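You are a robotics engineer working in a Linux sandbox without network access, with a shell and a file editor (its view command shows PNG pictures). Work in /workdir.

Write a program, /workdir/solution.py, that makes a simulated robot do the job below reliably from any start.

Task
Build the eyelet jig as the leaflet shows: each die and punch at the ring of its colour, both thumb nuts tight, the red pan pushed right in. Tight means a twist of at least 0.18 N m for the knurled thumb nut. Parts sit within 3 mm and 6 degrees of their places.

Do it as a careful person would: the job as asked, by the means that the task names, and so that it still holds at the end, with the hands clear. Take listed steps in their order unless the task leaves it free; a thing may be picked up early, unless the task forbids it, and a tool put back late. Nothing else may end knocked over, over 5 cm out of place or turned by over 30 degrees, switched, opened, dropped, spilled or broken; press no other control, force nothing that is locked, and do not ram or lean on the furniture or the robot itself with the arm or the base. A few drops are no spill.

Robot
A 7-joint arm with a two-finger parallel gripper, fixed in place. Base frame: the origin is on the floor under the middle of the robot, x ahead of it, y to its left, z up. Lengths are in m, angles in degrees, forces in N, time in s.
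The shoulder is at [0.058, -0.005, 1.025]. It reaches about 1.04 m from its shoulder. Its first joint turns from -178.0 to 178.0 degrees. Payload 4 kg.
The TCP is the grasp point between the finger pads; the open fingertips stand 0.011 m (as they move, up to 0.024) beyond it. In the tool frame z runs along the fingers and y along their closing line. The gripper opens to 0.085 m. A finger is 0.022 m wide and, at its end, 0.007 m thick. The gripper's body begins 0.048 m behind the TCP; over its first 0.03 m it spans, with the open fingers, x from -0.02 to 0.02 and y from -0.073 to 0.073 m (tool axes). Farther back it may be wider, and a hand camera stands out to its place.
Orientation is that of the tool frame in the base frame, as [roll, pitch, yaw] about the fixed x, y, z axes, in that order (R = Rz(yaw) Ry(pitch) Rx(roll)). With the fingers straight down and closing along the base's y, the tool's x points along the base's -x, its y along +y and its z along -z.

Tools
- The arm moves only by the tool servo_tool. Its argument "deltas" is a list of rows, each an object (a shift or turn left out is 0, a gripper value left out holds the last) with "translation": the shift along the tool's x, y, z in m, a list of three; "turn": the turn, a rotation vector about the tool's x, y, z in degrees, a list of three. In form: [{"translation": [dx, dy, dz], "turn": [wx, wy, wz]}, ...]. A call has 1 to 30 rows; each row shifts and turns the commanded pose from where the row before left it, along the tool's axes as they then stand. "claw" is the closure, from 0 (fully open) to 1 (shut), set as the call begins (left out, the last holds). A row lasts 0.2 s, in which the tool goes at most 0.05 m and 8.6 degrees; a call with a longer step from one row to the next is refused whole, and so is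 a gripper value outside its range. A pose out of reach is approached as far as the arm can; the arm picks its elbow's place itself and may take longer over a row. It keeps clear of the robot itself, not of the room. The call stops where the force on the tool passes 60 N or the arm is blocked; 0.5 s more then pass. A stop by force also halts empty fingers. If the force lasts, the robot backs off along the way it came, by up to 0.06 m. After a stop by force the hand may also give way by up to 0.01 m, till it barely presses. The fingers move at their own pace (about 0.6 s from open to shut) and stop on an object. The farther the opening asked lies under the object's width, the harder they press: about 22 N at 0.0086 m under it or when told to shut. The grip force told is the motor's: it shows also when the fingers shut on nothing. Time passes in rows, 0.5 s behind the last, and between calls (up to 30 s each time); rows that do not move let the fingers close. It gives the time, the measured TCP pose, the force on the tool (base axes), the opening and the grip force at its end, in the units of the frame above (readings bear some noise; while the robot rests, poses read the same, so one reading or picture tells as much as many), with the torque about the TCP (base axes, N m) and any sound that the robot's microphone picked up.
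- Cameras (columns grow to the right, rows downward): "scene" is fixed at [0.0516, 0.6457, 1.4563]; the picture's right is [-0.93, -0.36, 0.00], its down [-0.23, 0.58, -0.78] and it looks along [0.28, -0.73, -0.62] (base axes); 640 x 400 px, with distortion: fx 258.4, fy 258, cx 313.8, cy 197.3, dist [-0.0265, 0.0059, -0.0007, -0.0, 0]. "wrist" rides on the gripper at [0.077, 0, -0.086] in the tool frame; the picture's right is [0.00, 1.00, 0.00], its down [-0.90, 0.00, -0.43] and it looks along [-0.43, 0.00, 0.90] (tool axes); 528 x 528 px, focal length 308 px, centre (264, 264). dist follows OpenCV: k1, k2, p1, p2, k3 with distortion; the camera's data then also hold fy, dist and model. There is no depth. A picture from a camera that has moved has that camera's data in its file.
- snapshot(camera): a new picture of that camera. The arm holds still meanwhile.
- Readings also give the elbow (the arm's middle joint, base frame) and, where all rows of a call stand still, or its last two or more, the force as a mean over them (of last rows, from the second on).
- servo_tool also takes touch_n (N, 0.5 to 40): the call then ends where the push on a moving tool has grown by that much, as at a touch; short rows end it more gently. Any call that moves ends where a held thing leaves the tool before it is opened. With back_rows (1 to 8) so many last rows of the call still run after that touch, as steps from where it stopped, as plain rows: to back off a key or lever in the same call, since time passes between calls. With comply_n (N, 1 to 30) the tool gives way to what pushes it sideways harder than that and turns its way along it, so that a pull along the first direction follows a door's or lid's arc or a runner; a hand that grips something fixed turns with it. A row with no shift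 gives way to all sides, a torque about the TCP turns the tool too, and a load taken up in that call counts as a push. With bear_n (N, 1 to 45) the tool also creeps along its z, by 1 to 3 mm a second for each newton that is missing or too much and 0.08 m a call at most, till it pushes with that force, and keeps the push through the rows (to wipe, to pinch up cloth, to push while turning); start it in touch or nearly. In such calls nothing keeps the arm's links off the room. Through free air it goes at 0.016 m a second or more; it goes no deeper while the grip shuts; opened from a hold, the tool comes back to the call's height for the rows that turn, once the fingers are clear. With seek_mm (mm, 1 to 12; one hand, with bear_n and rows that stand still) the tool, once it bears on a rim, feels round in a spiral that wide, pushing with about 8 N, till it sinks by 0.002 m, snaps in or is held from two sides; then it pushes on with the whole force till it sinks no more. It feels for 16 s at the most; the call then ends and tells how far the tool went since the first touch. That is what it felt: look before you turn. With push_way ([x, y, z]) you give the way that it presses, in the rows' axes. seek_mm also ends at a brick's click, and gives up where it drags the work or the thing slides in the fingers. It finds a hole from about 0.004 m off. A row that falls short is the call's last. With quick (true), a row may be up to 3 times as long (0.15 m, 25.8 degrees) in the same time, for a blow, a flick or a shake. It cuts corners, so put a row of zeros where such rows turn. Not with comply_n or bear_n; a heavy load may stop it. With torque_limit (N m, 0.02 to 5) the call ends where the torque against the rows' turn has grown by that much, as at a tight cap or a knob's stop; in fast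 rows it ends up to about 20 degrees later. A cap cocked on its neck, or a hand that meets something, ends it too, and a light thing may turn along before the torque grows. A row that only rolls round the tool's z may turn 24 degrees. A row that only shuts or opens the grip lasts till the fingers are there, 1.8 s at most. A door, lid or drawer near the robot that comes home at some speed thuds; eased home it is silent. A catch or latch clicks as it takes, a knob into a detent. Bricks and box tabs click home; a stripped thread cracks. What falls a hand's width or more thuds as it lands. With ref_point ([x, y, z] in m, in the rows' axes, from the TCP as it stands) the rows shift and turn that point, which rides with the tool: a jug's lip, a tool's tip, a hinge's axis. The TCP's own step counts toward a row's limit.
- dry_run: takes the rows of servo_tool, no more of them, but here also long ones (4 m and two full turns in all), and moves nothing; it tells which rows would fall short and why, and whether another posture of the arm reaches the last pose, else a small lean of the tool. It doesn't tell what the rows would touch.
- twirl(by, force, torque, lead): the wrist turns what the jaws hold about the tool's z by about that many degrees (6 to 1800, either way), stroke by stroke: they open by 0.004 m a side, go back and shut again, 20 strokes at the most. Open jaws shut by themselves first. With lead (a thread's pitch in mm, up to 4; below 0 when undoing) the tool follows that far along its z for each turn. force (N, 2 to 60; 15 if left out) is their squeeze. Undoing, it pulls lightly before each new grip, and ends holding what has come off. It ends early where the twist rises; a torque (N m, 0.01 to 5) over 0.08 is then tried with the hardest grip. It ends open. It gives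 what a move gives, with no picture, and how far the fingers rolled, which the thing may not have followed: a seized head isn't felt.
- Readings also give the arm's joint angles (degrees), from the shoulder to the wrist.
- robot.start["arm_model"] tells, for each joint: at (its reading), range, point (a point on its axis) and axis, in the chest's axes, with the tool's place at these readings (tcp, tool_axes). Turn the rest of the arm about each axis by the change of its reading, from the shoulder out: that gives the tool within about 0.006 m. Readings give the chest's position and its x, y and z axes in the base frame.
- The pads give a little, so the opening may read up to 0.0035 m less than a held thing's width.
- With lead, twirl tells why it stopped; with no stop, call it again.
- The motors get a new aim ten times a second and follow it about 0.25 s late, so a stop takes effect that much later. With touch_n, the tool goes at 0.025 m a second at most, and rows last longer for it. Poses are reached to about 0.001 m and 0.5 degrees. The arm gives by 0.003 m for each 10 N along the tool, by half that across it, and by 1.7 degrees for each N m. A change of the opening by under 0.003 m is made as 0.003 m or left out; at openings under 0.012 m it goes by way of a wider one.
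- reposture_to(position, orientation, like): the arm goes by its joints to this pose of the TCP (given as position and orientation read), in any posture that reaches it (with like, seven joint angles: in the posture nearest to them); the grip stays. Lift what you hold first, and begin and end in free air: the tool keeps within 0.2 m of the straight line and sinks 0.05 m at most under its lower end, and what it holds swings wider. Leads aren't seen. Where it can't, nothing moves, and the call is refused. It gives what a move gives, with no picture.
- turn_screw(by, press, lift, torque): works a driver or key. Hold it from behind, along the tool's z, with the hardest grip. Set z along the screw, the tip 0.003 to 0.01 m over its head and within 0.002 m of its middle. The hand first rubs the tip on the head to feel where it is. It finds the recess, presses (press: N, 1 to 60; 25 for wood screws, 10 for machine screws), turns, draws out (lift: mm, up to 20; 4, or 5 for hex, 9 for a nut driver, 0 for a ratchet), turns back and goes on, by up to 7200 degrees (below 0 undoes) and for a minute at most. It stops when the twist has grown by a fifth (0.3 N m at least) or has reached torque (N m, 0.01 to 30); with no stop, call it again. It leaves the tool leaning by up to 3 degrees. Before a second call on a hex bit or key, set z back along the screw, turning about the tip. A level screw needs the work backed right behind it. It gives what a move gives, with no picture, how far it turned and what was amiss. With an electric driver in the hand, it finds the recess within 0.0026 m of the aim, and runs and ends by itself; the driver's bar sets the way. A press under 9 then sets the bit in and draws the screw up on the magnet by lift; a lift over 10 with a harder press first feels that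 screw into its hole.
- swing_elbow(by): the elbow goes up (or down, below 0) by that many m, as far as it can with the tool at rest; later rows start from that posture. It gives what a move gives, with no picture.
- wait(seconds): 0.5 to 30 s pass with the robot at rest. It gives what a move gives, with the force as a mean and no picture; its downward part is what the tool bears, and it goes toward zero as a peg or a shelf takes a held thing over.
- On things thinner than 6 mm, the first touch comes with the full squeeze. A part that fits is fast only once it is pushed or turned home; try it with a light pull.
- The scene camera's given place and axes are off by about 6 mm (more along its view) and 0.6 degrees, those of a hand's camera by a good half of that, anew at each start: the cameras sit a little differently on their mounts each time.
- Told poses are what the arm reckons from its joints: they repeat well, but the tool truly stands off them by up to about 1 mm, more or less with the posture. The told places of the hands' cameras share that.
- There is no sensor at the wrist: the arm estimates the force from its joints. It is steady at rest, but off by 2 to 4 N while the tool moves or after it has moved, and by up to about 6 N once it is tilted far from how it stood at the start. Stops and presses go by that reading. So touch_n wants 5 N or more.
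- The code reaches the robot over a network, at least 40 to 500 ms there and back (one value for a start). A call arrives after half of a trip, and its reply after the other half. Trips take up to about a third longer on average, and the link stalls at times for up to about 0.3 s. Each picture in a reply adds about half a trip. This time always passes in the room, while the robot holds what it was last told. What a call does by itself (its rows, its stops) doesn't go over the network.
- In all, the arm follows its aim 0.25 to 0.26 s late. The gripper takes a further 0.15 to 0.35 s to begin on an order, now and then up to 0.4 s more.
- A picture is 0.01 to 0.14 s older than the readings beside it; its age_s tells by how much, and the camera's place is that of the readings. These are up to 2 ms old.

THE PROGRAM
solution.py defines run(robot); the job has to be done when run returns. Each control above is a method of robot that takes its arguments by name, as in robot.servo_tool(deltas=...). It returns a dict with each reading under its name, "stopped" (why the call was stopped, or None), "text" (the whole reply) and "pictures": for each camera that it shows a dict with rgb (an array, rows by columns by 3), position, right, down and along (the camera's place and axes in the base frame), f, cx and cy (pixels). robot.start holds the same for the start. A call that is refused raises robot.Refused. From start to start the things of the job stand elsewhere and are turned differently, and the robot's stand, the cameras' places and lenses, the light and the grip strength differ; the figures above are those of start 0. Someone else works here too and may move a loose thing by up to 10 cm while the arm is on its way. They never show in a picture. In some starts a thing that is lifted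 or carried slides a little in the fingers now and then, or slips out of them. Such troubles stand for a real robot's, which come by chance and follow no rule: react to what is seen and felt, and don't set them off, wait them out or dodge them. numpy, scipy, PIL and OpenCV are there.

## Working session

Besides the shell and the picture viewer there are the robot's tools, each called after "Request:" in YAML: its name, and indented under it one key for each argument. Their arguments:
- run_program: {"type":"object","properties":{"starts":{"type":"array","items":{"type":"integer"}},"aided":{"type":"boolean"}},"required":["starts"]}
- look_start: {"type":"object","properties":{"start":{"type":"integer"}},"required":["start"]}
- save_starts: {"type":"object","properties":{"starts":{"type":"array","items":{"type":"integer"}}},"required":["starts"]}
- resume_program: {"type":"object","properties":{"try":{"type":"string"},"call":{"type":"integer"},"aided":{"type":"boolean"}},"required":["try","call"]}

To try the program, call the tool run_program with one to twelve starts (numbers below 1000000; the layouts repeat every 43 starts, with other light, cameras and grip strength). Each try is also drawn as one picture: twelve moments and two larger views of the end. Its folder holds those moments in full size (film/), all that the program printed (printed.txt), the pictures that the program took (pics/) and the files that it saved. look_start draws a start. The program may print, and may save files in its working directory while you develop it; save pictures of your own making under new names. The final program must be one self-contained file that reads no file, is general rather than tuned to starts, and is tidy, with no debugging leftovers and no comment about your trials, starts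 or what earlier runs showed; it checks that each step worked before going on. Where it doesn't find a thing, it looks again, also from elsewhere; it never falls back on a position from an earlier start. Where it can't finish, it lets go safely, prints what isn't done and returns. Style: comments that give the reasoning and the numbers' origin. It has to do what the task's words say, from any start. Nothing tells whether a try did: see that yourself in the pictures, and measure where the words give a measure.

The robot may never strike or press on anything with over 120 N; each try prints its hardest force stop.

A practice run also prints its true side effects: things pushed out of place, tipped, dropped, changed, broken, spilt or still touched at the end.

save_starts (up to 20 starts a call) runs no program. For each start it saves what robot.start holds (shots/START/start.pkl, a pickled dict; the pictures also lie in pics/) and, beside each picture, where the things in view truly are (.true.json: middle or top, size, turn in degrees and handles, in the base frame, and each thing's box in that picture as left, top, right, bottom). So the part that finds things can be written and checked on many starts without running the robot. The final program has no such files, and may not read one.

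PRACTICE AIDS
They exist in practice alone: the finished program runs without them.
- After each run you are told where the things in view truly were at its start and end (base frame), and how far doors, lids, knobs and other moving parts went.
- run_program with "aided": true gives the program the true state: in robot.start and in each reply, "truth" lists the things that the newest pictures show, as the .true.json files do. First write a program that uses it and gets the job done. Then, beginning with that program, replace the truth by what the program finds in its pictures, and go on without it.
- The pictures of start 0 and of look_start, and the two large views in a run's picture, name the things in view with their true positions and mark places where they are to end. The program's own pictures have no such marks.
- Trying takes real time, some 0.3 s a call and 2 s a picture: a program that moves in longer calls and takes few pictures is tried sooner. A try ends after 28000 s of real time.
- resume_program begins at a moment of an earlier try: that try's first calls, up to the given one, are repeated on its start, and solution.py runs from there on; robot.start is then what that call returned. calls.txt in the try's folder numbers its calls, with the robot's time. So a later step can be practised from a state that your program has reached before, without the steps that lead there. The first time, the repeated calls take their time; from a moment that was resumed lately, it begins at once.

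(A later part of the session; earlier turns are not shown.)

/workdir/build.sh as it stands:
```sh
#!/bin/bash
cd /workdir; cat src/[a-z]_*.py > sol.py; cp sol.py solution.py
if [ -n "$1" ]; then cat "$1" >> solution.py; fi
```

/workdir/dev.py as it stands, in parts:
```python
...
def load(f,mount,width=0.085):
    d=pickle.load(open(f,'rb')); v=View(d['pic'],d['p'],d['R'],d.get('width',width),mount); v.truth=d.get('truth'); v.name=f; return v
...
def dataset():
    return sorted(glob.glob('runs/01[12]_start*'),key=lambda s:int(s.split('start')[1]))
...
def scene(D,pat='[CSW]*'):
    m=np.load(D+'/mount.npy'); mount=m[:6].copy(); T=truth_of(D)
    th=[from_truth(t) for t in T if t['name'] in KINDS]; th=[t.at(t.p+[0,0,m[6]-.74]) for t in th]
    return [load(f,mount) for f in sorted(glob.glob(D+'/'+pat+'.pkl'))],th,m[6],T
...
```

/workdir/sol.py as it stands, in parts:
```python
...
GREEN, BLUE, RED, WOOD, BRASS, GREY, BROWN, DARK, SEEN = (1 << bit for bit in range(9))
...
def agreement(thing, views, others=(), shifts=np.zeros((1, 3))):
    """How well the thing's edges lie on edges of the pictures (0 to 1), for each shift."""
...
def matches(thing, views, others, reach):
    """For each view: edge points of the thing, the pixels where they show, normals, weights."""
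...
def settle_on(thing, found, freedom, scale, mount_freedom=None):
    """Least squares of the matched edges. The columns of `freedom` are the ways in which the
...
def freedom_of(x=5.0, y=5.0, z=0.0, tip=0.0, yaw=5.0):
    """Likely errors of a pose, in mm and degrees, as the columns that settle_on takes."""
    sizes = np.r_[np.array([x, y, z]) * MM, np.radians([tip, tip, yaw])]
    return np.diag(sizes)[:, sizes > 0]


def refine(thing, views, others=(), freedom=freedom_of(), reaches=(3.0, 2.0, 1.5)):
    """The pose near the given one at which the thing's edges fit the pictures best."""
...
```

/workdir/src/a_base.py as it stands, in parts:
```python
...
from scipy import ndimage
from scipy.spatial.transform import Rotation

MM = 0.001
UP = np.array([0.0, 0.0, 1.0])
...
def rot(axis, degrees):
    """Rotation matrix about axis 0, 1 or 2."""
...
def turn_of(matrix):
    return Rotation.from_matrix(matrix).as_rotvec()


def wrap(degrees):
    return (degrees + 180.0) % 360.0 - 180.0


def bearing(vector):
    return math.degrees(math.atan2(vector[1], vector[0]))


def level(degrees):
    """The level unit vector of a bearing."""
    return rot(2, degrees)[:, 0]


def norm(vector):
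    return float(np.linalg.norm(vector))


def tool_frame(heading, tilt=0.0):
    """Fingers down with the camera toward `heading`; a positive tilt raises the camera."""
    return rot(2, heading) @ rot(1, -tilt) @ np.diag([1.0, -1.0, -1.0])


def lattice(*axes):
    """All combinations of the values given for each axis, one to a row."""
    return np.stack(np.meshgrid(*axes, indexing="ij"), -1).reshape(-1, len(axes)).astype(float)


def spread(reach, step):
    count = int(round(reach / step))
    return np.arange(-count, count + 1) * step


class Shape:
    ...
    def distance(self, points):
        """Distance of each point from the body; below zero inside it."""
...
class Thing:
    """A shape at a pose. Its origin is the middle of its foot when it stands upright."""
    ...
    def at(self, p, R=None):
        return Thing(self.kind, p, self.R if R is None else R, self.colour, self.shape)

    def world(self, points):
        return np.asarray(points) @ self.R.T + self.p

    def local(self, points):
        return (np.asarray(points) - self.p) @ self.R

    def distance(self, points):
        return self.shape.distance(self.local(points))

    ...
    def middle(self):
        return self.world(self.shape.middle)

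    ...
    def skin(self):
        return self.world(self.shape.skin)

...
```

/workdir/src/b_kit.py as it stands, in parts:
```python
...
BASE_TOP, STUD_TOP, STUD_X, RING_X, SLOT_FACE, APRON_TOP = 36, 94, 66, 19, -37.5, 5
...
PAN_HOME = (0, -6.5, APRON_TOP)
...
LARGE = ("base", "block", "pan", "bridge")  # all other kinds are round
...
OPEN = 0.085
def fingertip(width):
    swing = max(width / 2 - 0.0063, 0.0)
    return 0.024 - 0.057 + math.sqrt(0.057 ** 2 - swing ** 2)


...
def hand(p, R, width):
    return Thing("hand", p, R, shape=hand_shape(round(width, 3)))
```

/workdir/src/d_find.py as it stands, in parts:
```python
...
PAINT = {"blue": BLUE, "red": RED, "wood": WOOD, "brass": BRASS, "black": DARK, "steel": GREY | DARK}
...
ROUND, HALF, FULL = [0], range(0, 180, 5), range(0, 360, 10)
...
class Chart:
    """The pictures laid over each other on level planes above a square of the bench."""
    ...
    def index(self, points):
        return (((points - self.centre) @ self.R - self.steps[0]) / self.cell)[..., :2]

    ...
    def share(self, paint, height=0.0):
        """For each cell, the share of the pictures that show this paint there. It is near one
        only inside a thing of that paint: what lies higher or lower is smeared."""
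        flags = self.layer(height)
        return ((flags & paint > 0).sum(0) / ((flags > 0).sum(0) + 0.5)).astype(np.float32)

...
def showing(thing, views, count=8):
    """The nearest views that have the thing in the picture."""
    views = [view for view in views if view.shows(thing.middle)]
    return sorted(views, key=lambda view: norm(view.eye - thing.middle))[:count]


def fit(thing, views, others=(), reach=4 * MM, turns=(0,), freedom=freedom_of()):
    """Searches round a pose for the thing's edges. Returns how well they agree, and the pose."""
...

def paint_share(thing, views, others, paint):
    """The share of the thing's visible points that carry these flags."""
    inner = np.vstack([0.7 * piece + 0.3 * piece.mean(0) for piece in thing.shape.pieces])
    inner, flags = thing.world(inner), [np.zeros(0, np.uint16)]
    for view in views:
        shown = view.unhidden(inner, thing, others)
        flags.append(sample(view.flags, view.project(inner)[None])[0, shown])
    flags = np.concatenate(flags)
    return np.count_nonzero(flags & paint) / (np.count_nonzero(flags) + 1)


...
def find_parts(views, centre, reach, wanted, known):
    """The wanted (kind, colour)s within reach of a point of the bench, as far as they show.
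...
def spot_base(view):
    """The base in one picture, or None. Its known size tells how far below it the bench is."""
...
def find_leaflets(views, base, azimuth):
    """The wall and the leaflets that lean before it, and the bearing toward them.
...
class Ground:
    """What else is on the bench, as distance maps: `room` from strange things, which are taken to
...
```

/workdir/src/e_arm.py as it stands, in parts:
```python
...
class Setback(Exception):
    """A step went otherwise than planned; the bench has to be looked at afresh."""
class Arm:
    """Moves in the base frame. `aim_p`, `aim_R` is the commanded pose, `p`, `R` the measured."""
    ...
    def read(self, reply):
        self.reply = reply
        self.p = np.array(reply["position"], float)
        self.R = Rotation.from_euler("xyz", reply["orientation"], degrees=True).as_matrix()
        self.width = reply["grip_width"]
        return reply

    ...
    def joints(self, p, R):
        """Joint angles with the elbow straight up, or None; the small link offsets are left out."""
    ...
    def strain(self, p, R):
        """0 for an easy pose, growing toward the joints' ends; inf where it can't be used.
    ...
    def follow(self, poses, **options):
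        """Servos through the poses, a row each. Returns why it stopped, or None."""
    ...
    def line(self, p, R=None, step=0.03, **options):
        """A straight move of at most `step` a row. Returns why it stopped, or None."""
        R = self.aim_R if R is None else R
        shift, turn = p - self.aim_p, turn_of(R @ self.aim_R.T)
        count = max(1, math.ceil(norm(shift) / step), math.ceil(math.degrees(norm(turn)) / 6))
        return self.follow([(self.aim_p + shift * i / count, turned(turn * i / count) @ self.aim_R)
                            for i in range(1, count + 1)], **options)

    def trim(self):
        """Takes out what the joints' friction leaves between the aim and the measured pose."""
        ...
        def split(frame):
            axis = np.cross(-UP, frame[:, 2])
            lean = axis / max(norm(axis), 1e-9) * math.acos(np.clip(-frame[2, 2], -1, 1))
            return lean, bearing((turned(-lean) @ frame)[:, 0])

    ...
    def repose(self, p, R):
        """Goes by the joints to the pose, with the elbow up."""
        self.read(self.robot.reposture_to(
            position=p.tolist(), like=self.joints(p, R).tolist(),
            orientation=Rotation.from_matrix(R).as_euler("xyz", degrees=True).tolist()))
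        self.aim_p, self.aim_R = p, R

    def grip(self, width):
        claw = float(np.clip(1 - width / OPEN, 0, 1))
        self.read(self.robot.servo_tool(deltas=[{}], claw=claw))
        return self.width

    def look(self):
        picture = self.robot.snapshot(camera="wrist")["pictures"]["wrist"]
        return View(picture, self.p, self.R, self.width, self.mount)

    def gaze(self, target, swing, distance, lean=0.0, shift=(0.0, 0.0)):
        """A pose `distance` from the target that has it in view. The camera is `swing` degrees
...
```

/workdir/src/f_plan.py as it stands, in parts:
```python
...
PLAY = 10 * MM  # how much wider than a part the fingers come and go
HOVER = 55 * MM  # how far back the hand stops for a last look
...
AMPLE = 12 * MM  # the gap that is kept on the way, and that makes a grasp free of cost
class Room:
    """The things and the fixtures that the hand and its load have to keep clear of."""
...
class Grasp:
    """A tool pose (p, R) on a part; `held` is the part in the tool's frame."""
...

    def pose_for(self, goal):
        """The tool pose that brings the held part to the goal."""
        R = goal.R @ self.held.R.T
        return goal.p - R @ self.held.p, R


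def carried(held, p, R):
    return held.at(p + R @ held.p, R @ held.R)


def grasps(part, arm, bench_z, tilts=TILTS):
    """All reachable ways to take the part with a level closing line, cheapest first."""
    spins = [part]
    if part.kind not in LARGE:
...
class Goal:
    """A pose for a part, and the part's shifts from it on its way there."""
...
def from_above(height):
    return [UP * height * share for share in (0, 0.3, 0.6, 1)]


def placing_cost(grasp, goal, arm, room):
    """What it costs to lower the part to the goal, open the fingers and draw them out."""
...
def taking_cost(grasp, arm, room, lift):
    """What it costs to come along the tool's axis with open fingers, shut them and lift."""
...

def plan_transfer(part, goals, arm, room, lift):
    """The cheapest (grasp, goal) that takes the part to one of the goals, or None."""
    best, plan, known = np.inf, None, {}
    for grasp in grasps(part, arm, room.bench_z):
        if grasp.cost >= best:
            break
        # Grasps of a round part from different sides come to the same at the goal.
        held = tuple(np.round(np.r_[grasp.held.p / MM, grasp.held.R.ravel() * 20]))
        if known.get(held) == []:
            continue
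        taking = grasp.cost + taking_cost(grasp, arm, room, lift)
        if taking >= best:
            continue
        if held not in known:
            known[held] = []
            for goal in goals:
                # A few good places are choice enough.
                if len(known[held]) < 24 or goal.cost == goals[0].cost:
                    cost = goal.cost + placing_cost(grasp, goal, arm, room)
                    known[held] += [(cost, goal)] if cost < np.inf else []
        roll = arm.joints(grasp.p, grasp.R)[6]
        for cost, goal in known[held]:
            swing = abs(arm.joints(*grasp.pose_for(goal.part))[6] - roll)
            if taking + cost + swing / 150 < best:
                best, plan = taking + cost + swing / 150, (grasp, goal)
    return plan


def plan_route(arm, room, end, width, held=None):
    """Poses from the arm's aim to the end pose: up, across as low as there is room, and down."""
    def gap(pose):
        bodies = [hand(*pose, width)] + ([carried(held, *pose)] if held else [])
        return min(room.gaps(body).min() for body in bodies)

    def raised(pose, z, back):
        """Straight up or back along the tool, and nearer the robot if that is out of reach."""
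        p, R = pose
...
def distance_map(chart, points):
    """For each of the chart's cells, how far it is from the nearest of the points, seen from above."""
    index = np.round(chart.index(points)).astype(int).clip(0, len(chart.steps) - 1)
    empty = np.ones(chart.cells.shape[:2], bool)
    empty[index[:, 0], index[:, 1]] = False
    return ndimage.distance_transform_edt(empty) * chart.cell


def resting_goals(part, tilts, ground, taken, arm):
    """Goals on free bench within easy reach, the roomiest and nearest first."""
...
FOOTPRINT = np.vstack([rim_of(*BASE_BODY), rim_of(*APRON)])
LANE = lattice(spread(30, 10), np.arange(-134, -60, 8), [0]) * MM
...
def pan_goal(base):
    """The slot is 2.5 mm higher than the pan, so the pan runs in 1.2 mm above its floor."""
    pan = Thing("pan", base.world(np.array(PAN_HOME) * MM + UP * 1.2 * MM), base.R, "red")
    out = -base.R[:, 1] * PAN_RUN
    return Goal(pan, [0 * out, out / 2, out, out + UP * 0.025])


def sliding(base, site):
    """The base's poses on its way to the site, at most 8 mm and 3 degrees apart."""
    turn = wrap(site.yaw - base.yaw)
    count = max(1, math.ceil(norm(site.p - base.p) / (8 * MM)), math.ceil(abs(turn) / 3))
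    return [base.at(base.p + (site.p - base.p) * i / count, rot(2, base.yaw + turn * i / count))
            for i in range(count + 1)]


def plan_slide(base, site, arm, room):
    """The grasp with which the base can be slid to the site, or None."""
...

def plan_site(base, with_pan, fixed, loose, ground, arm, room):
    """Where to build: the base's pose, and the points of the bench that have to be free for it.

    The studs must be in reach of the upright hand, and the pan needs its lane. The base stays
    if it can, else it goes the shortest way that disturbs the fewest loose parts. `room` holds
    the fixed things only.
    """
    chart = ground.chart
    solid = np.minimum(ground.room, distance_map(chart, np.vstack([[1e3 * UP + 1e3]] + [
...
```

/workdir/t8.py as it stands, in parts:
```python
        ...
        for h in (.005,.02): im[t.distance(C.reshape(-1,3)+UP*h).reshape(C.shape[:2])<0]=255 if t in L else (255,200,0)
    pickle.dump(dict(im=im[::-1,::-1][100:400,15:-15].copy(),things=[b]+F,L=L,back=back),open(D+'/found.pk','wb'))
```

```bash
cd /workdir && cat > src/g_job.py <<'E'


# ---------------------------------------------------------------------------
# The job
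# ---------------------------------------------------------------------------

TOUCH = 6  # N; the force estimate wanders by up to 4 N while the arm moves
LIFT = 30 * MM  # clears the block's deepest hole and the pan's rim
PITCH = 1.25  # mm; the studs are M8
TWIST = 0.27  # N m; half as much again as the task asks, as the arm only estimates it


class Seat:
    """A part's place on the base (mm); the part first meets the jig `entry` short of it.

    `short` is how far the part in the seat is from its place, and None while the seat is empty.
    """

    def __init__(self, kind, colour, place, entry):
        self.kind, self.colour = kind, colour
        self.place, self.entry = np.array(place) * MM, entry * MM
        self.way = np.array([0.0, -1.0, 0.0]) if kind == "pan" else UP
        self.short, self.done = None, False

    def part(self, base, short=0.0):
        return Thing(self.kind, base.world(self.place + self.way * short), base.R, self.colour)

    def takes(self, part):
        return (part.kind, part.colour) == (self.kind, self.colour)

    def goals(self, base):
        if self.kind == "pan":
            return [pan_goal(base)]
        part = self.part(base)
        return [Goal(part.at(part.p, rot(2, turn) @ part.R), from_above(self.entry + 7 * MM))
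                for turn in range(0, 360, 180 if self.kind == "bridge" else 15)]

    def measure(self, base, views, others):
        """Sets `short` from the pictures. A part has about 0.7 mm of play in its seat."""
        shorts = np.arange(-2 * MM, self.entry + 2 * MM, MM)
        play = lattice(*[spread(0.7 * MM, 0.7 * MM)] * 2, [0]) @ base.R.T
        play = play[np.abs(play @ base.R @ self.way) < 1e-6]
        scores = [agreement(self.part(base, short), views, others, play).max() for short in shorts]
        short = shorts[np.argmax(scores)]
        paint = paint_share(self.part(base, short), views, others, PAINT[self.colour])
        self.short = max(short, 0.0) if max(scores) > 0.45 and paint > 0.3 else None


def leaflet_steps(brass_side):
    """The seats in the leaflet's order. The dies' shanks are 11 mm long, the spacers 30 mm."""
    rings = (("brass", brass_side * RING_X), ("black", -brass_side * RING_X))
    studs, bridge = (-STUD_X, STUD_X), BASE_TOP + 30
    return ([Seat("pan", "red", PAN_HOME, 62)]
            + [Seat("die", colour, (x, 0, BASE_TOP - 11), 11) for colour, x in rings]
            + [Seat("spacer", "steel", (x, 0, BASE_TOP), STUD_TOP - BASE_TOP) for x in studs]
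            + [Seat("bridge", "steel", (0, 0, bridge), STUD_TOP - bridge)]
            + [Seat("nut", "steel", (x, 0, bridge + 16), STUD_TOP - bridge - 16) for x in studs]
            + [Seat("punch", colour, (x, 0, BASE_TOP + 10), 36) for colour, x in rings])


class Bench:
    """What is known of the bench, and the looking that keeps it up to date."""

    def __init__(self, arm):
        self.arm = arm
        self.base, self.ground, self.back = None, None, 0.0
        self.loose, self.walls, self.seats = [], [], leaflet_steps(-1)
        self.held = None  # the part in the fingers, in the tool's frame

    @property
    def seated(self):
        return [seat.part(self.base, seat.short) for seat in self.seats if seat.short is not None]

    def things(self, *without):
        return [thing for thing in [self.base] + self.loose + self.seated if thing not in without]

    def missing(self):
        wanted = [(seat.kind, seat.colour) for seat in self.seats if seat.short is None]
        for part in self.loose:
            if (part.kind, part.colour) in wanted:
                wanted.remove((part.kind, part.colour))
        return wanted

    def room(self, things):
        return Room(things, self.walls + [self.ground] * bool(self.ground), self.base.p[2])

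    def travel(self, route):
        stop = self.arm.follow(route)
        if stop:
            raise Setback(stop)
        self.arm.raise_elbow()

    def go(self, p, R):
        route = plan_route(self.arm, self.room(self.things()), (p, R), self.arm.width, self.held)
        if route is None:
            raise Setback("there is no clear way")
        self.travel(route)

    def look_at(self, target, swing, distance, lean=0, shift=(0, 0)):
        """A list with a view of the target, or an empty one if the hand can't get there."""
        arm, room = self.arm, self.room(self.things())
        for more in (0, 10, 20):
            pose = arm.gaze(target, swing, distance, lean + more, shift)
            if pose and room.gaps(hand(*pose, OPEN)).min() > AMPLE:
                route = plan_route(arm, room, pose, arm.width)
                if route is not None:
                    self.travel(route)
                    return [arm.look()]
        return []

    def side(self):
        """+1 or -1: the way in which the camera is now swung round from the far side."""
        return math.copysign(1, wrap(bearing(self.arm.R[:, 0]) - self.arm.azimuth(self.arm.p)))

    def find_base(self):
        """Looks ahead, left and right from shoulder height, which is above the leaflets."""
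        arm = self.arm
        height = arm.shoulder[2] + 0.055
        arm.line(np.r_[arm.aim_p[:2], max(arm.aim_p[2], height)])
        arm.grip(OPEN)
        for azimuth, radius in itertools.product((12, 45, -20), (0.5, 0.42)):
            R = rot(2, azimuth) @ rot(1, -8) @ tool_frame(self.side() * 90)
            arm.repose(np.r_[(arm.shoulder + level(azimuth) * radius)[:2], height], R)
            view = arm.look()
            self.base = spot_base(view)
            if self.base:
                self.walls, self.back = find_leaflets([view], self.base, arm.azimuth(self.base.p))
                return
        raise Setback("the base is not to be seen")

    def fit_mount(self, views, freedom):
        """Fits the base and the camera's mount together. The mount's likely error is the robot's."""
        likely, found = np.diag([4 * MM] * 3 + [0.006] * 3), []
        for view in views:
            score, base = fit(self.base, [view], (), 9 * MM, spread(2, 1), freedom_of(z=5))
            found += matches(base, [view], (), 1.5) if score > 0.5 else []
        if len(found) < 4:
            raise Setback("the base is not where it seemed")
        self.base = settle_on(self.base, found, freedom, 1.0, likely)
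        views = [match[0] for match in found]
        for reach in (3.0, 2.0, 1.5):
            found = matches(self.base, views, (), reach)
            self.base = settle_on(self.base, found, freedom, reach / 3, likely)
        if min(agreement(self.base, [view])[0] for view in views) < 0.5:
            raise Setback("the base was moved")

    def feel_height(self):
        """Pictures can't tell a high bench from a low camera, so the shut fingers feel the base."""
        arm, top = self.arm, self.base.world(UP * BASE_TOP * MM)
        outward = level(arm.azimuth(top))
        across = self.base.R[:, 1] * math.copysign(1, self.base.R[:, 1] @ outward)
        p = top - across * 0.024 + UP * fingertip(0)
        poses = [(p, tool_frame(bearing(across) + turn, 0)) for turn in (90, -90, 0)]
        p, R = min(poses, key=lambda pose: arm.strain(*pose) + 0.1 * norm(pose[1] - arm.R))
        self.go(p + UP * 0.07, R)
        arm.grip(0)
        touched = arm.line(p + UP * 0.012) or arm.line(p - UP * 0.012, step=2 * MM, touch_n=TOUCH)
        error = arm.p[2] - p[2]
        arm.line(p + UP * 0.07)
        arm.grip(OPEN)
        if not touched or abs(error) > 0.011:
            raise Setback("the base's top is not where it seemed")
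        self.base = self.base.at(self.base.p + UP * error)

    def scan(self, lines):
        """Views along the bench; a line is how far behind the base it runs, and the hand's lean."""
        views, R = [], rot(2, self.back)
        for behind, lean in lines:
            side = -self.side() if views else self.side()
            along = math.copysign(1, (self.arm.p - self.base.p) @ R[:, 1])
            # The parts lie within 0.3 m of the base, and the camera looks 0.1 m to one side.
            for aside in np.linspace(0.28, -0.28, 5) * along:
                views += self.look_at(self.base.p + R @ (behind, aside, 0), side * 90, 0.23, lean)
        return views

    def calibrate(self):
        """Finds the base, the bench's height and the camera's mount."""
        self.loose, self.ground = [], None
        self.arm.mount[:] = 0
        self.find_base()
        top, side, views = self.base.world(UP * BASE_TOP * MM), self.side(), []
        # Views from four sides, with the base in different corners, tell the mount's six errors.
        for swing, shift in zip((135, 45, -45, -135), [(-0.03, 0.05), (0, -0.04)] * 2):
            views += self.look_at(top, side * swing, 0.14, shift=shift)
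        self.fit_mount(views, freedom_of(z=8))
        self.feel_height()
        views += self.scan([(0.03, 0), (-0.09, 15)])
        self.fit_mount(showing(self.base, views, 12), freedom_of())
        chart = Chart(showing(self.base, views), top, 0.05, yaw=self.base.yaw)
        brass = chart.share(BRASS)
        self.seats = leaflet_steps(np.sign(brass.sum(1) @ np.sign(chart.steps)) or -1)
        return views

    def take_stock(self, views, centre, reach):
        """Forgets the loose things within reach of a point, and finds what is there now."""
        if len(showing(self.base, views)) > 1:
            others = self.things(self.base)
            score, base = fit(self.base, showing(self.base, views), others, 8 * MM, spread(6, 2))
            if score < 0.55:
                base = find_parts(views, self.base.p, 0.2, [("base", "blue")], self.walls[1:])
                if not base:
                    raise Setback("the base is not where it was")
                base = base[0]
            self.base = base
            for seat in self.stage():
                seat.short = None
                seat.measure(base, showing(base, views), self.things())
        self.loose = [part for part in self.loose if norm((part.middle - centre)[:2]) > reach
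                      or len(showing(part, views)) < 3]
        wanted = self.missing() + [("block", "wood")] * all(part.kind != "block" for part in self.loose)
        self.loose += find_parts(views, centre, reach + 0.09, wanted, self.things() + self.walls[1:])

    def survey(self, views=None):
        """Looks over the whole bench; again, and from elsewhere, while a part is missing."""
        views = views or self.scan([(0.03, 0), (-0.09, 15)])
        for lines in ([], [(0.1, 25), (-0.16, 0)]):
            views += self.scan(lines)
            self.take_stock(views, self.base.p, 0.34)
            if not self.missing():
                break
        self.walls, self.back = find_leaflets(views, self.base, self.back)
        self.ground = Ground(views, self.base.p, self.back, self.things() + self.walls[1:])

    def look_round(self, spot):
        """Brings one spot up to date, and the whole bench if a part is missing then."""
        spot, side, views = np.r_[spot[:2], self.base.p[2]], self.side(), []
        self.arm.grip(OPEN)
        for swing, lean in ((125, 0), (45, 20), (-45, 0), (-125, 20)):
            views += self.look_at(spot, side * swing, 0.2, lean)
        self.take_stock(views, spot, 0.08)
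        if self.missing():
            self.survey()

    def stage(self):
        """The unfinished seats of the leaflet's current step."""
        todo = [seat for seat in self.seats if not seat.done]
        return [seat for seat in todo if seat.kind == todo[0].kind]

    def check_base(self, view):
        others = self.things(self.base)
        others += [carried(self.held, view.tool_p, view.tool_R)] if self.held else []
        score, base = fit(self.base, [view], others, 2 * MM, ROUND, freedom_of(1.5, 1.5, yaw=0.5))
        if score < 0.4:
            raise Setback("the base is not where it was")
        self.base = base


class Job(Bench):
    """The handling of the parts."""

    def __init__(self, arm):
        super().__init__(arm)
        self.spot = None  # where the hand is at work
        self.width = None  # the opening on the held part

    def move(self, p, R=None, **options):
        stop = self.arm.line(p, R, **options)
        if stop:
            raise Setback(stop)

    def take(self, part, grasp, others):
        """Has a last look at the part, comes along the tool's axis and grips it."""
        arm, self.spot = self.arm, part.middle
        self.go(grasp.p - grasp.R[:, 2] * HOVER, grasp.R)
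        arm.grip(grasp.width + PLAY)
        view = arm.look()
        spun = carried(grasp.held, grasp.p, grasp.R)
        upright = part.kind not in LARGE and abs(part.R[2, 2]) > 0.99
        score, found = fit(spun, [view], others, 4 * MM, ROUND if upright else spread(4, 2),
                           freedom_of(3, 3, yaw=0 if upright else 3))
        if score < 0.45 or paint_share(found, [view], others, PAINT[part.colour]) < 0.3:
            raise Setback(f"the {part} is not where it was")
        p, R = grasp.pose_for(found)
        self.move(p - R[:, 2] * HOVER * 0.7, R)
        arm.trim()
        self.move(p, step=4 * MM, touch_n=TOUCH + 2)
        arm.trim()
        self.width = arm.grip(0)
        # The pads give by up to 3.5 mm.
        if not -4 * MM < self.width - grasp.width < 2.5 * MM:
            arm.grip(grasp.width + PLAY)
            raise Setback(f"the fingers missed the {part}")
        # The fingers have drawn the part to their middle.
        held = found.at((found.p - arm.p) @ arm.R, grasp.held.R)
        self.held = held.at(np.r_[held.p[0], grasp.held.p[1], held.p[2]])

    def pick(self, part, grasp):
        self.take(part, grasp, self.things(part))
        self.loose.remove(part)
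        self.move(self.arm.aim_p + UP * LIFT, step=8 * MM)

    def check_hold(self, view):
        """Sees how the part sits in the fingers now."""
        arm = self.arm
        if arm.width < self.width - 4 * MM:
            raise Setback(f"the {self.held} slipped out")
        score, part = fit_held(carried(self.held, arm.p, arm.R), view, self.things())
        if score < 0.35:
            raise Setback(f"the {self.held} has shifted in the fingers")
        self.held = part.at((part.p - arm.p) @ arm.R, arm.R.T @ part.R)

    def let_go(self):
        """Opens the fingers and draws them up far enough for a look."""
        arm = self.arm
        arm.grip(min(self.width + PLAY, OPEN))
        self.held = None
        self.move(arm.aim_p + UP * 0.04, step=0.01)
        if arm.strain(arm.aim_p + UP * 0.015, arm.aim_R) < np.inf:
            self.move(arm.aim_p + UP * 0.015)

    def line_up(self, goal, on_base):
        """Brings the held part to the start of the goal's way. The part and the base are seen in
        one picture, so that the camera's remaining error cancels."""
        arm, was = self.arm, self.base
        self.spot = goal.part.middle
        p, R = pose_for(self.held, goal.part)
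        self.go(p + goal.way[-1], R)
        for _ in range(3):
            view = arm.look()
            self.check_hold(view)
            part = goal.part
            if on_base:
                self.check_base(view)
                part = part.at(self.base.world(was.local(part.p)), self.base.R @ was.R.T @ part.R)
            p, R = pose_for(self.held, part)
            shift, turn = norm(p + goal.way[-1] - arm.p), norm(turn_of(R @ arm.R.T))
            if turn > 0.05:
                grasp = Grasp(carried(self.held, p, R), p, R, self.width, 0)
                if placing_cost(grasp, goal, arm, self.room(self.things())) == np.inf:
                    raise Setback(f"the {self.held} has turned in the fingers")
            self.move(p + goal.way[-1], R, step=5 * MM)
            arm.trim()
            if shift < 2.5 * MM and turn < 0.03:
                break
        return p

    def put_down(self, goal):
        arm = self.arm
        p = self.line_up(goal, on_base=False)
        arm.line(p - UP * 3 * MM, step=2 * MM, touch_n=TOUCH)
        part = carried(self.held, arm.p, arm.R)
        if arm.p[2] > p[2] + 5 * MM:
            self.move(p + goal.way[-1])
            raise Setback(f"something is under the {part}")
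        self.let_go()
        views = [arm.look()]
        score, found = fit(part.at(np.r_[part.p[:2], goal.part.p[2]], goal.part.R), views,
                           self.things(), freedom=freedom_of(yaw=3 * (part.kind in LARGE)))
        self.loose.append(found)
        if goal.part.tilt > 1 or score < 0.55:
            self.look_round(found.middle)

    def spots_for(self, part, tilts, keep_free=()):
        taken = [thing.skin for thing in self.things(part)] + [self.base.world(FOOTPRINT)]
        if self.seats[0].short is None:
            taken.append(self.base.world(LANE))
        return resting_goals(part, tilts, self.ground, np.vstack(taken + list(keep_free)), self.arm)

    def put_aside(self, part, keep_free=()):
        """Moves a part to free bench, upright if the hand can turn it so far. False if it can't."""
        for other in self.loose:
            if part.kind == "pan" and other is not part and part.distance(
                    other.middle[None] * (1, 1, 0) + UP * part.p[2])[0] < 0:
                return self.put_aside(other, keep_free)
        for tilt in (0, 90) if part.tilt > 135 else (0,):
            goals = self.spots_for(part, [tilt], keep_free)
            plan = plan_transfer(part, goals, self.arm, self.room(self.things(part)), LIFT)
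            if plan:
                self.pick(part, plan[0])
                self.put_down(plan[1])
                return True
        return False

    def clear_round(self, thing, keep_free):
        """Moves the nearest loose part that can be moved away from a thing."""
        near = [(thing.distance(part.skin).min(), part) for part in self.loose
                if part is not thing and part.kind != "block"]
        keep_free = keep_free + [thing.middle + lattice(*[spread(0.06, 0.01)] * 2, [0])]
        return any(gap < 0.07 and self.put_aside(part, keep_free)
                   for gap, part in sorted(near, key=lambda pair: pair[0]))

    def slide(self, site, grasp):
        """The base is too heavy to lift at arm's length; it is eased by 2 mm and slid."""
        self.take(self.base, grasp, self.things(self.base))
        base = carried(self.held, self.arm.p, self.arm.R)
        poses = [pose_for(self.held, stop) for stop in sliding(base, site)]
        stop = self.arm.follow([(p + UP * 2 * MM, R) for p, R in poses] + poses[-1:])
        now = carried(self.held, self.arm.p, self.arm.R)
        self.base = now.at(np.r_[now.p[:2], self.base.p[2]], rot(2, now.yaw))
        self.spot = self.base.p
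        self.let_go()
        if stop:
            raise Setback(stop)
        self.look_round(self.base.p)

    def make_way(self):
        """Takes one step toward a base within reach and a free lane for the pan, if there is need."""
        fixed = [part for part in self.loose if part.kind == "block"]
        parts = [part for part in self.loose if part.kind != "block"]
        plan = plan_site(self.base, self.seats[0].short is None, fixed, parts, self.ground,
                         self.arm, self.room(fixed))
        if plan is None:
            raise Setback("there is no room to build in")
        site, swept, lane = plan
        blockers = [part for part in parts if in_the_way(part, swept)
                    or (part.kind != "pan" and in_the_way(part, lane))]
        if not blockers and not len(swept):
            return False
        if any(self.put_aside(part, [swept, lane]) for part in blockers):
            return True
        grasp = not blockers and plan_slide(self.base, site, self.arm,
                                            self.room(self.things(self.base)))
        if grasp:
            self.slide(site, grasp)
        elif not any(self.clear_round(thing, [swept, lane]) for thing in blockers or [self.base]):
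            raise Setback("the way for the base can't be cleared")
        return True

    def drive(self, seat):
        """Pushes the held part into its seat, feeling for the hole where it meets a rim."""
        arm, way = self.arm, self.base.R @ seat.way

        def short():
            return (carried(self.held, arm.p, arm.R).p - seat.part(self.base).p) @ way

        # A nut stops on the thread's start, 7.5 mm short; the stud's tip is 4.5 mm higher.
        near = (9.7 if seat.kind == "nut" else 3.5) * MM
        for _ in range(3):
            arm.line(arm.aim_p - way * (short() + 2 * MM), step=2.5 * MM, touch_n=TOUCH)
            before = short()
            if before < near or arm.width < self.width - 4 * MM:
                break
            arm.follow([(arm.aim_p, arm.aim_R)] * 3, bear_n=8, seek_mm=4,
                       push_way=(-way @ arm.R).tolist())
            if short() < near or short() > before - 1.5 * MM:
                break
        return short() < near

    def inspect(self, seat):
        view = self.arm.look()
        seat.short = None
        self.check_base(view)
        seat.measure(self.base, [view], self.things())
        if seat.short is None:
            raise Setback(f"the {seat.kind} is not in its seat")

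    def fit_in(self, part, grasp, goal, seat):
        arm = self.arm
        self.pick(part, grasp)
        for _ in range(3):
            p = self.line_up(goal, on_base=True)
            if seat.kind == "pan":
                self.move(p + goal.way[-2], step=8 * MM, touch_n=TOUCH)
                arm.trim()
            if self.drive(seat):
                break
            for shift in goal.way[-2:]:
                self.move(p + shift, step=8 * MM)
        else:
            raise Setback(f"the {part} does not go in")
        self.let_go()
        self.inspect(seat)
        seat.done = seat.kind != "nut" and seat.short < (1.5 if seat.kind == "pan" else 4.5) * MM

    def fasten(self, seat):
        """Grips a part that is in its seat but not home, and turns or pushes it home."""
        arm, part, short = self.arm, seat.part(self.base, seat.short), seat.short
        seat.short = None
        others = self.things()
        seat.short = short
        room = self.room(others)
        costs = [(grasp.cost + taking_cost(grasp, arm, room, 0) + norm(grasp.R - arm.R) / 4, grasp)
                 for grasp in grasps(part, arm, part.p[2], [0])]
        cost, grasp = min(costs, key=lambda pair: pair[0], default=(np.inf, None))
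        if cost == np.inf:
            raise Setback(f"the {part} is out of reach")
        self.take(part, grasp, others)
        home = self.screw_down() if seat.kind == "nut" else self.drive(seat)
        self.let_go()
        self.inspect(seat)
        seat.done = home and seat.short < (1.5 if seat.kind == "pan" else 4.5) * MM

    def screw_down(self):
        """Six turns bring a nut down; a call makes two and a half."""
        arm = self.arm
        for _ in range(4):
            stop = arm.read(arm.robot.twirl(by=1080, force=15, torque=TWIST, lead=PITCH))["stopped"]
            arm.aim_p, arm.aim_R = arm.p, arm.R
            if stop:
                return "twist" in stop
        return False

    def step(self):
        """Takes the next step of the leaflet, or one that makes it possible."""
        stage = self.stage()
        for seat in stage:
            if seat.short is not None:
                return self.fasten(seat)
        if self.make_way():
            return
        parts = [part for part in self.loose if any(seat.takes(part) for seat in stage)]
        if not parts:
            raise Setback(f"no {stage[0].kind} is to be seen")
        # A far part needs a leaning hand, which has more room before its fellow is in.
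        parts.sort(key=lambda part: -norm(part.p - self.arm.shoulder))
        for part, seat in itertools.product(parts, stage):
            if seat.takes(part) and not self.riders(part):
                plan = plan_transfer(part, seat.goals(self.base), self.arm,
                                     self.room(self.things(part)), LIFT)
                if plan:
                    return self.fit_in(part, *plan, seat)
        if not any(self.put_aside(part) or self.clear_round(part, []) for part in parts):
            raise Setback(f"the {parts[0]} can't be gripped")

    def riders(self, part):
        return [other for other in self.loose if part.kind == "pan" and other is not part
                and part.distance(other.middle[None] * (1, 1, 0) + UP * part.p[2])[0] < MM]

    def free_hand(self):
        """Sets down what the fingers hold and gets clear of the parts."""
        arm = self.arm
        if self.held and arm.width < self.width - 4 * MM:
            self.held, self.spot = None, arm.p
        low = arm.aim_p[2] - self.base.p[2] < 0.15
        if low:
            arm.line(arm.aim_p - arm.aim_R[:, 2] * 0.04, step=8 * MM)
        if self.held:
            part = carried(self.held, arm.aim_p, arm.aim_R)
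            grasp, room = Grasp(part, arm.aim_p, arm.aim_R, self.width, 0), self.room(self.things())
            for tilts in ([0], [90, -90], [180]):
                goal = next((goal for goal in self.spots_for(part, tilts)
                             if placing_cost(grasp, goal, arm, room) < np.inf), None)
                if goal:
                    return self.put_down(goal)


def run(robot):
    job = Job(Arm(robot))
    trouble = None
    for _ in range(60):
        try:
            if job.ground is None:
                job.survey(job.calibrate())
            elif trouble:
                spot = job.spot
                job.free_hand()
                job.look_round(spot)
            elif not job.stage():
                break
            else:
                job.step()
            trouble = None
        except (Setback, robot.Refused) as why:
            trouble = why
            print(f"Setback: {why}")
    job.arm.line(job.arm.aim_p + UP * 0.05)
E
python - <<'E'
import re
p='/workdir/src/f_plan.py'; s=open(p).read()
s=s.replace('''    def pose_for(self, goal):
        """The tool pose that brings the held part to the goal."""
        R = goal.R @ self.held.R.T
        return goal.p - R @ self.held.p, R


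def carried(held, p, R):
    return held.at(p + R @ held.p, R @ held.R)
''','''    def pose_for(self, goal):
        return pose_for(self.held, goal)


def carried(held, p, R):
    return held.at(p + R @ held.p, R @ held.R)


def pose_for(held, goal):
    """The tool pose that brings the held part to the goal."""
    R = goal.R @ held.R.T
    return goal.p - R @ held.p, R
''')
i=s.index('def plan_site')
s=s[:i]+'''def in_the_way(part, points):
    """Whether a part on the bench is within 6 mm of any of these points, seen from above."""
    return len(points) > 0 and cdist(part.skin[:, :2], points[:, :2]).min() < 6 * MM


def plan_site(base, with_pan, fixed, loose, ground, arm, room):
    """Where to build: the base's pose, the points it sweeps on its way there, and the pan's lane.

    The studs must be in reach of the upright hand, and the pan needs its lane. The base stays
    if it can, else it goes the shortest way that disturbs the fewest loose parts. `room` holds
    the fixed things only.
    """
    chart, solid = ground.chart, ground.room
    for thing in fixed:
        solid = np.minimum(solid, distance_map(chart, thing.skin))
    for wall in room.fixtures[:-1]:
        gaps = wall.distance(chart.cells[::2, ::2].reshape(-1, 3) + UP * 5 * MM)
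        solid = np.minimum(solid, cv2.resize(gaps.reshape(chart.cells[::2, ::2].shape[:2]),
                                             solid.shape))
    lane = LANE if with_pan else LANE[:0]
    shifts = lattice(spread(0.14, 0.01), spread(0.1, 0.02), [0]) @ chart.R.T
    options = []
    for turn in spread(180, 10)[1:]:
        R = rot(2, base.yaw + turn)
        points = (base.p + shifts)[:, None] + np.vstack([FOOTPRINT, lane]) @ R.T
        studs = (base.p + shifts - arm.shoulder)[:, None] + np.outer((-1, 1), R[:, 0]) * STUD_X * MM
        radius = np.linalg.norm(studs[..., :2], axis=2).max(1)
        gap = np.minimum(chart.read(solid, points).min(1),
                         chart.read(ground.inland, points[:, :len(FOOTPRINT)]).min(1))
        stays = (turn == 0) & ~shifts.any(1)
        # The arm is straight at 0.72 m. A new site has more to spare, as sliding is not exact.
        good = np.where(stays, (gap > 0) & (radius < 0.695), (gap > 8 * MM) & (radius < 0.685))
        cost = (np.linalg.norm(shifts, axis=1) / 0.03 + abs(turn) / 30 + 20
                + (radius - 0.65).clip(0) / 0.015 + (0.025 - gap).clip(0) / 0.008) * ~stays
        options += [(cost[i], base.at(base.p + shifts[i], R)) for i in np.flatnonzero(good)]
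    best, plan = np.inf, None
    start_gap = min(chart.read(solid, base.world(FOOTPRINT)).min() - MM, 4 * MM)
    for cost, site in sorted(options, key=lambda option: option[0]):
        if cost >= best:
            break
        swept = np.vstack([stop.world(FOOTPRINT) for stop in sliding(base, site)])
        if chart.read(solid, swept).min() < start_gap:
            continue
        swept = swept if cost else swept[:0]
        needed = np.vstack([swept, site.world(lane)])
        total = cost + 1.5 * sum(in_the_way(part, needed) for part in loose)
        if total >= best or (cost and not plan_slide(base, site, arm, room)):
            continue
        if with_pan:
            goal, there = pan_goal(site), Room(fixed + [site], room.fixtures, room.bench_z)
            total += min((grasp.cost + placing_cost(grasp, goal, arm, there) for grasp in grasps(
                goal.part, arm, room.bench_z + APRON_TOP * MM, [0])[:4]), default=np.inf) / 2
        if total < best:
            best, plan = total, (site, swept, site.world(lane))
    return plan
'''
open(p,'w').write(s)
p='/workdir/src/a_base.py'; s=open(p).read()
s=s.replace('from scipy.spatial.transform','from scipy.spatial.distance import cdist\nfrom scipy.spatial.transform'); open(p,'w').write(s)
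p='/workdir/src/d_find.py'; s=open(p).read()
s=s.replace('''def paint_share(''','''def fit_held(part, view, others):
    """The same for a part between the pads, which can slide on them and turn about their line."""
    x, y, z = view.tool_R.T
    return agreement(part, [view], others)[0], refine(part, [view], others, np.array(
        [np.r_[x * 1.0 * MM, 0, 0, 0], np.r_[y * 0.5 * MM, 0, 0, 0], np.r_[z * 0.3 * MM, 0, 0, 0]]).T)


def paint_share(''')
open(p,'w').write(s)
p='/workdir/src/e_arm.py'; s=open(p).read()
s=s.replace('''    def grip(self, width):''','''    def raise_elbow(self):
        """The elbow wanders sideways in long turns; the plans are made for it straight up."""
        if abs(self.reply["joint angles"][2]) > 15 and self.joints(self.aim_p, self.aim_R) is not None:
            self.repose(self.aim_p, self.aim_R)

    def grip(self, width):''')
open(p,'w').write(s)
E
./build.sh; cat > t12.py <<'E'
# offline dry run of the decision logic on the datasets
from dev import *
import sys,time,sol
class FR:
    def __init__(s,st): s.start=st
def fake(D):
    F=pickle.load(open(D+'/found.pk','rb')); V,th,z,T=scene(D)
    st=pickle.load(open('shots/%d/start.pkl'%(int(D.split('start')[1])%43),'rb'))
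    j=Job(Arm(FR(st))); j.base=F['things'][0]; j.loose=F['things'][1:]; j.walls=F['L']; j.back=F['back']
    j.ground=Ground(V,j.base.p,j.back,j.things()+j.walls[1:])
    j.arm.aim_p=j.arm.p=j.base.p+[-.1,0,.25]; j.arm.aim_R=j.arm.R=tool_frame(90)
    return j
def desc(j,g,p,R):
    a=j.arm; return f"h{wrap(bearing(R[:,0])-a.azimuth(p)):.0f} t{np.degrees(np.arcsin(R[2,0])):.0f} r{norm((p-a.shoulder)[:2]):.2f} s{a.strain(p,R):.1f}"
def patch(j,log):
    a=j.arm
    def travel(route):
        if route: a.aim_p,a.aim_R=a.p,a.R=route[-1]
    j.travel=travel
    def pick(part,g):
        j.go(g.p-g.R[:,2]*HOVER,g.R); room=j.room(j.things(part)); j.loose.remove(part); j.held=g.held; a.width=j.width=g.width
        a.aim_p=a.p=g.p+UP*LIFT; j.g=g
        log.append(f"  {str(part):12s}{part.tilt:4.0f} {desc(j,g,g.p,g.R)} c{g.cost:.1f} gap{room.gaps(hand(g.p,g.R,g.width+PLAY))[1:].min()*1000:.0f}")
    def carry(goal):
        p,R=j.g.pose_for(goal.part); j.go(p+goal.way[-1],R); j.held=None; a.aim_p=a.p=p+UP*.055; a.width=j.g.width+PLAY
        log[-1]+=f" -> {desc(j,j.g,p,R)} gap{j.room(j.things()).gaps(hand(p,R,a.width))[1:].min()*1000:.0f}"
    def put_down(goal): carry(goal); j.loose.append(goal.part); log[-1]+=f" ASIDE tilt{goal.part.tilt:.0f} c{goal.cost:.1f}"
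    def fit_in(part,g,goal,seat): pick(part,g); carry(goal); seat.short=0; seat.done=True
    def slide(site,g):
        j.go(g.p-g.R[:,2]*HOVER,g.R); log.append(f"  SLIDE {(site.p-j.base.p)[:2]*1000} {wrap(site.yaw-j.base.yaw):.0f} c{g.cost:.1f}"); j.base=site
        p,R=g.pose_for(site); a.aim_p=a.p=p+UP*.055; a.aim_R=a.R=R
    j.pick,j.put_down,j.fit_in,j.slide=pick,put_down,fit_in,slide
if __name__=='__main__':
  for D in dataset()[int(sys.argv[1]):int(sys.argv[2])]:
    j=fake(D); log=[]; patch(j,log); t0=time.time()
    try:
        for k in range(25):
            if not j.stage(): break
            t=time.time(); j.step(); log[-1]+=f" {time.time()-t:.0f}s"
    except Setback as e: log.append(f'  SETBACK {e}')
    print(D,int(D.split('start')[1])%43,len(j.loose),round(time.time()-t0)); print('\n'.join(l for l in log if len(sys.argv)>3 or 'ASIDE' in l or 'SL' in l or 'SETB' in l or ' t0 ' not in l and ' t-0 ' not in l or re.search(r'gap-?\d ',l)),flush=True)
E
sed -i 's/^import sys,time,sol/import sys,time,sol,re/' t12.py
export OMP_NUM_THREADS=1; (timeout 500 python t8.py 0 8 > o1.txt 2>&1 &  timeout 500 python t8.py 8 15 > o2.txt 2>&1; wait); cat o1.txt o2.txt; timeout 200 python t12.py 0 1 v
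```

```text
start43 11 back -0.2 leaf [ 0.61 -7.7   2.29  9.29] bri92 pan90 blo82 spa89 spa88 die86 die82 pun81 nut78 nut75 pun72 19
start45 11 back 0.7 leaf [ -1.45 -11.1    1.     8.9 ] bri96 pan88 blo73 spa86 die82 pun82 spa80 nut78 pun77 nut76 die74 18
start47 11 back 0.0 leaf [ 0.05 -5.72 -0.02  5.28] bri95 pan89 blo77 spa86 die85 die84 pun81 nut78 spa77 nut77 pun72 15
start48 11 back 0.8 leaf [-1.5  -6.5  -0.08  4.49] bri95 pan88 blo81 pun87 spa84 spa84 die80 nut79 nut78 die71 pun70 14
start55 11 back -0.4 leaf [-3.34 -5.23 -0.2   5.76] bri95 pan86 blo76 spa87 die84 pun81 spa81 pun79 nut79 nut75 die64 17
start56 11 back -0.3 leaf [-1.29 -4.61  0.68  9.39] bri90 pan88 blo82 pun83 nut83 spa82 nut78 die78 spa77 pun77 die64 14
start64 11 back -0.3 leaf [-4.05 -4.06 -1.7   6.93] bri95 pan83 blo73 die84 spa80 pun79 nut78 spa76 nut76 pun74 die63 16
start67 11 back 1.5 leaf [-3.04 -3.48  0.46  1.51] bri94 pan84 blo83 spa87 spa85 die84 pun81 die79 nut76 nut75 pun65 13
start68 11 back 0.3 leaf [-2.67 -3.83  2.46  7.14] bri92 pan88 blo78 pun82 die81 pun79 spa78 nut75 nut73 spa72 die70 18
start69 11 back 0.3 leaf [ 1.08 -9.14 -1.05  4.85] bri93 pan87 blo79 die84 spa83 pun83 die83 spa81 pun80 nut77 nut77 17
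start71 11 back -1.7 leaf [ -3.89 -10.94   1.79  15.02] bri95 pan85 blo81 spa88 nut79 die79 spa77 pun75 nut75 pun74 die56 16
start79 11 back 45.4 leaf [ 0.27 -7.11 -2.92  9.88] bri85 pan84 blo80 pun82 die81 nut79 nut77 spa76 pun74 spa74 die61 16
start81 11 back 0.0 leaf [ 0.42 -5.42  0.07 11.58] bri92 pan84 blo79 nut82 pun80 spa77 spa76 pun76 nut72 die61 die60 16
start83 11 back -0.5 leaf [-3.23 -3.67  0.81  4.31] bri94 pan87 blo79 die84 nut79 nut77 pun77 spa76 pun72 die71 spa64 15
start85 11 back -0.2 leaf [-1.89 -5.51 -0.35  8.49] bri93 pan87 blo77 nut85 die83 spa81 pun80 pun81 nut75 die70 spa69 15
runs/011_start43 0 1 107
  spacer         0 h-65 t0 r0.62 s0.0 c0.0 gap14 -> h-72 t0 r0.50 s0.0 gap36 ASIDE tilt0 c1.9 19s
  SLIDE [-100.15  -39.62] 10 c0.0 4s
  pan            0 h-109 t0 r0.62 s0.0 c0.0 gap2 -> h1 t0 r0.65 s0.0 gap3 1s
  brass die      0 h-132 t0 r0.71 s0.0 c3.5 gap24 -> h-132 t0 r0.60 s0.0 gap3 17s
  black die      0 h-95 t0 r0.67 s0.0 c3.5 gap111 -> h-91 t0 r0.59 s0.0 gap3 17s
  spacer         0 h100 t0 r0.64 s0.0 c0.0 gap7 -> h97 t0 r0.60 s0.0 gap9 13s
  spacer         0 h63 t0 r0.50 s0.0 c0.0 gap33 -> h70 t0 r0.60 s0.0 gap5 15s
  bridge         0 h134 t0 r0.52 s0.0 c0.0 gap2 -> h91 t0 r0.60 s0.0 gap34 1s
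  nut            0 h75 t0 r0.68 s0.0 c0.0 gap27 -> h82 t0 r0.60 s0.0 gap3 8s
  nut            0 h66 t0 r0.57 s0.0 c0.0 gap14 -> h70 t0 r0.60 s0.0 gap3 8s
  brass punch    0 h-31 t30 r0.83 s0.0 c3.8 gap29 -> h-43 t30 r0.59 s0.0 gap12 2s
  black punch    0 h-42 t20 r0.78 s0.0 c2.5 gap24 -> h-61 t20 r0.59 s0.0 gap11 2s
```

```bash
cd /workdir && python - <<'E'
p='/workdir/src/f_plan.py'; s=open(p).read()
old=s[s.index('def plan_transfer'):s.index('def plan_route')]
new='''def plan_transfer(part, goals, arm, room, lift):
    """The cheapest (grasp, goal) that takes the part to one of the goals, or None."""
    best, least, plan, known = np.inf, 0.0, None, {}
    for grasp in grasps(part, arm, room.bench_z):
        # No grasp is likely to make the placing much cheaper than it has been so far.
        if grasp.cost + least + 0.3 >= best:
            break
        # Grasps of a round part from different sides come to the same at the goal.
        held = tuple(np.round(np.r_[grasp.held.p / MM, grasp.held.R.ravel() * 20]))
        if known.get(held) == []:
            continue
        taking = grasp.cost + taking_cost(grasp, arm, room, lift)
        if taking + least >= best:
            continue
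        if held not in known:
            known[held], poses = [], [grasp.pose_for(goal.part) for goal in goals]
            # Goals on the bench come by the hundred, best first; a few good ones are enough.
            for goal, pose in zip(goals, poses):
                if len(known[held]) < 24 and taking + goal.cost < best + 2:
                    cost = goal.cost + placing_cost(grasp, goal, arm, room)
                    known[held] += [(cost, arm.joints(*pose)[6], goal)] if cost < np.inf else []
        roll = arm.joints(grasp.p, grasp.R)[6]
        for cost, roll_there, goal in known[held]:
            total = taking + cost + abs(roll_there - roll) / 150
            if total < best:
                best, least, plan = total, min(cost, 3.0), (grasp, goal)
    return plan


'''
s=s.replace(old,new); open(p,'w').write(s)
E
./build.sh; export OMP_NUM_THREADS=1; cat > t13.py <<'E'
from t12 import *
import cProfile,pstats
j=fake(dataset()[0]); log=[]; patch(j,log)
def f():
    while j.stage(): j.step()
cProfile.run('f()','/tmp/prof'); pstats.Stats('/tmp/prof').sort_stats('cumtime').print_stats(28); print('\n'.join(log))
E
python t13.py | cut -c1-150 | tail -50
```

```text
Thu Dec 24 15:13:08 2026    /tmp/prof

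         10450814 function calls (10449690 primitive calls) in 30.946 seconds

   Ordered by: cumulative time
   List reduced from 338 to 28 due to restriction <28>

   ncalls  tottime  percall  cumtime  percall filename:lineno(function)
        1    0.000    0.000   30.946   30.946 {built-in method builtins.exec}
        1    0.000    0.000   30.946   30.946 <string>:1(<module>)
        1    0.000    0.000   30.946   30.946 /workdir/t13.py:4(f)
       12    0.001    0.000   30.946    2.579 /workdir/sol.py:1757(step)
    13199    0.113    0.000   19.331    0.001 /workdir/sol.py:955(gaps)
    87418    0.067    0.000   17.847    0.000 /workdir/sol.py:190(distance)
    87418    5.550    0.000   17.049    0.000 /workdir/sol.py:143(distance)
     4640    0.035    0.000   15.958    0.003 /workdir/sol.py:964(crowding)
       11    0.052    0.005   14.749    1.341 /workdir/sol.py:1061(plan_transfer)
     5162    0.016    0.000   13.720    0.003 /workdir/sol.py:1040(placing_cost)
       12    0.007    0.001   13.048    1.087 /workdir/sol.py:1660(make_way)
       12    0.244    0.020   12.046    1.004 /workdir/sol.py:1215(plan_site)
   426261    9.535    0.000    9.535    0.000 {method 'reduce' of 'numpy.ufunc' objects}
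    88401    0.033    0.000    8.414    0.000 {method 'max' of 'numpy.ndarray' objects}
     1353    0.011    0.000    6.261    0.005 {built-in method builtins.sum}
    13631    0.026    0.000    6.254    0.000 /workdir/sol.py:1210(in_the_way)
    14838    0.006    0.000    6.251    0.000 /workdir/sol.py:1255(<genexpr>)
    13486    5.811    0.000    5.811    0.000 {built-in method scipy.spatial._distance_pybind.cdist_euclidean}
30707/29673    0.008    0.000    5.315    0.000 {built-in method builtins.min}
       23    0.000    0.000    4.064    0.177 /workdir/sol.py:1357(go)
       23    0.002    0.000    4.060    0.177 /workdir/sol.py:1090(plan_route)
      185    0.001    0.000    3.970    0.021 /workdir/sol.py:1107(leg)
     2444    0.003    0.000    3.500    0.001 /workdir/sol.py:1092(gap)
     5872    0.003    0.000    3.483    0.001 /workdir/sol.py:1094(<genexpr>)
      780    0.002    0.000    3.478    0.004 {built-in method builtins.all}
       10    0.000    0.000    3.459    0.346 /workdir/t12.py:28(fit_in)


  spacer         0 h-110 t0 r0.62 s0.0 c0.0 gap14 -> h-117 t0 r0.50 s0.0 gap37 ASIDE tilt0 c1.9
  SLIDE [-100.15  -39.62] 10 c0.0
  pan            0 h-109 t0 r0.62 s0.0 c0.0 gap2 -> h1 t0 r0.65 s0.0 gap3
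  brass die      0 h-117 t0 r0.71 s0.0 c3.5 gap10 -> h-117 t0 r0.60 s0.0 gap3
  black die      0 h-125 t0 r0.67 s0.0 c3.5 gap114 -> h-121 t0 r0.59 s0.0 gap3
  spacer         0 h100 t0 r0.64 s0.0 c0.0 gap7 -> h97 t0 r0.60 s0.0 gap9
  spacer         0 h-87 t0 r0.50 s0.0 c0.0 gap39 -> h-80 t0 r0.60 s0.0 gap5
  bridge         0 h134 t0 r0.52 s0.0 c0.0 gap2 -> h91 t0 r0.60 s0.0 gap34
  nut            0 h-90 t0 r0.68 s0.0 c0.0 gap27 -> h-98 t0 r0.60 s0.0 gap3
  nut            0 h-84 t0 r0.57 s0.0 c0.0 gap26 -> h-80 t0 r0.60 s0.0 gap3
  brass punch    0 h-31 t30 r0.83 s0.0 c3.8 gap25 -> h-43 t30 r0.59 s0.0 gap8
  black punch    0 h-42 t20 r0.78 s0.0 c2.5 gap24 -> h-61 t20 r0.59 s0.0 gap11
```

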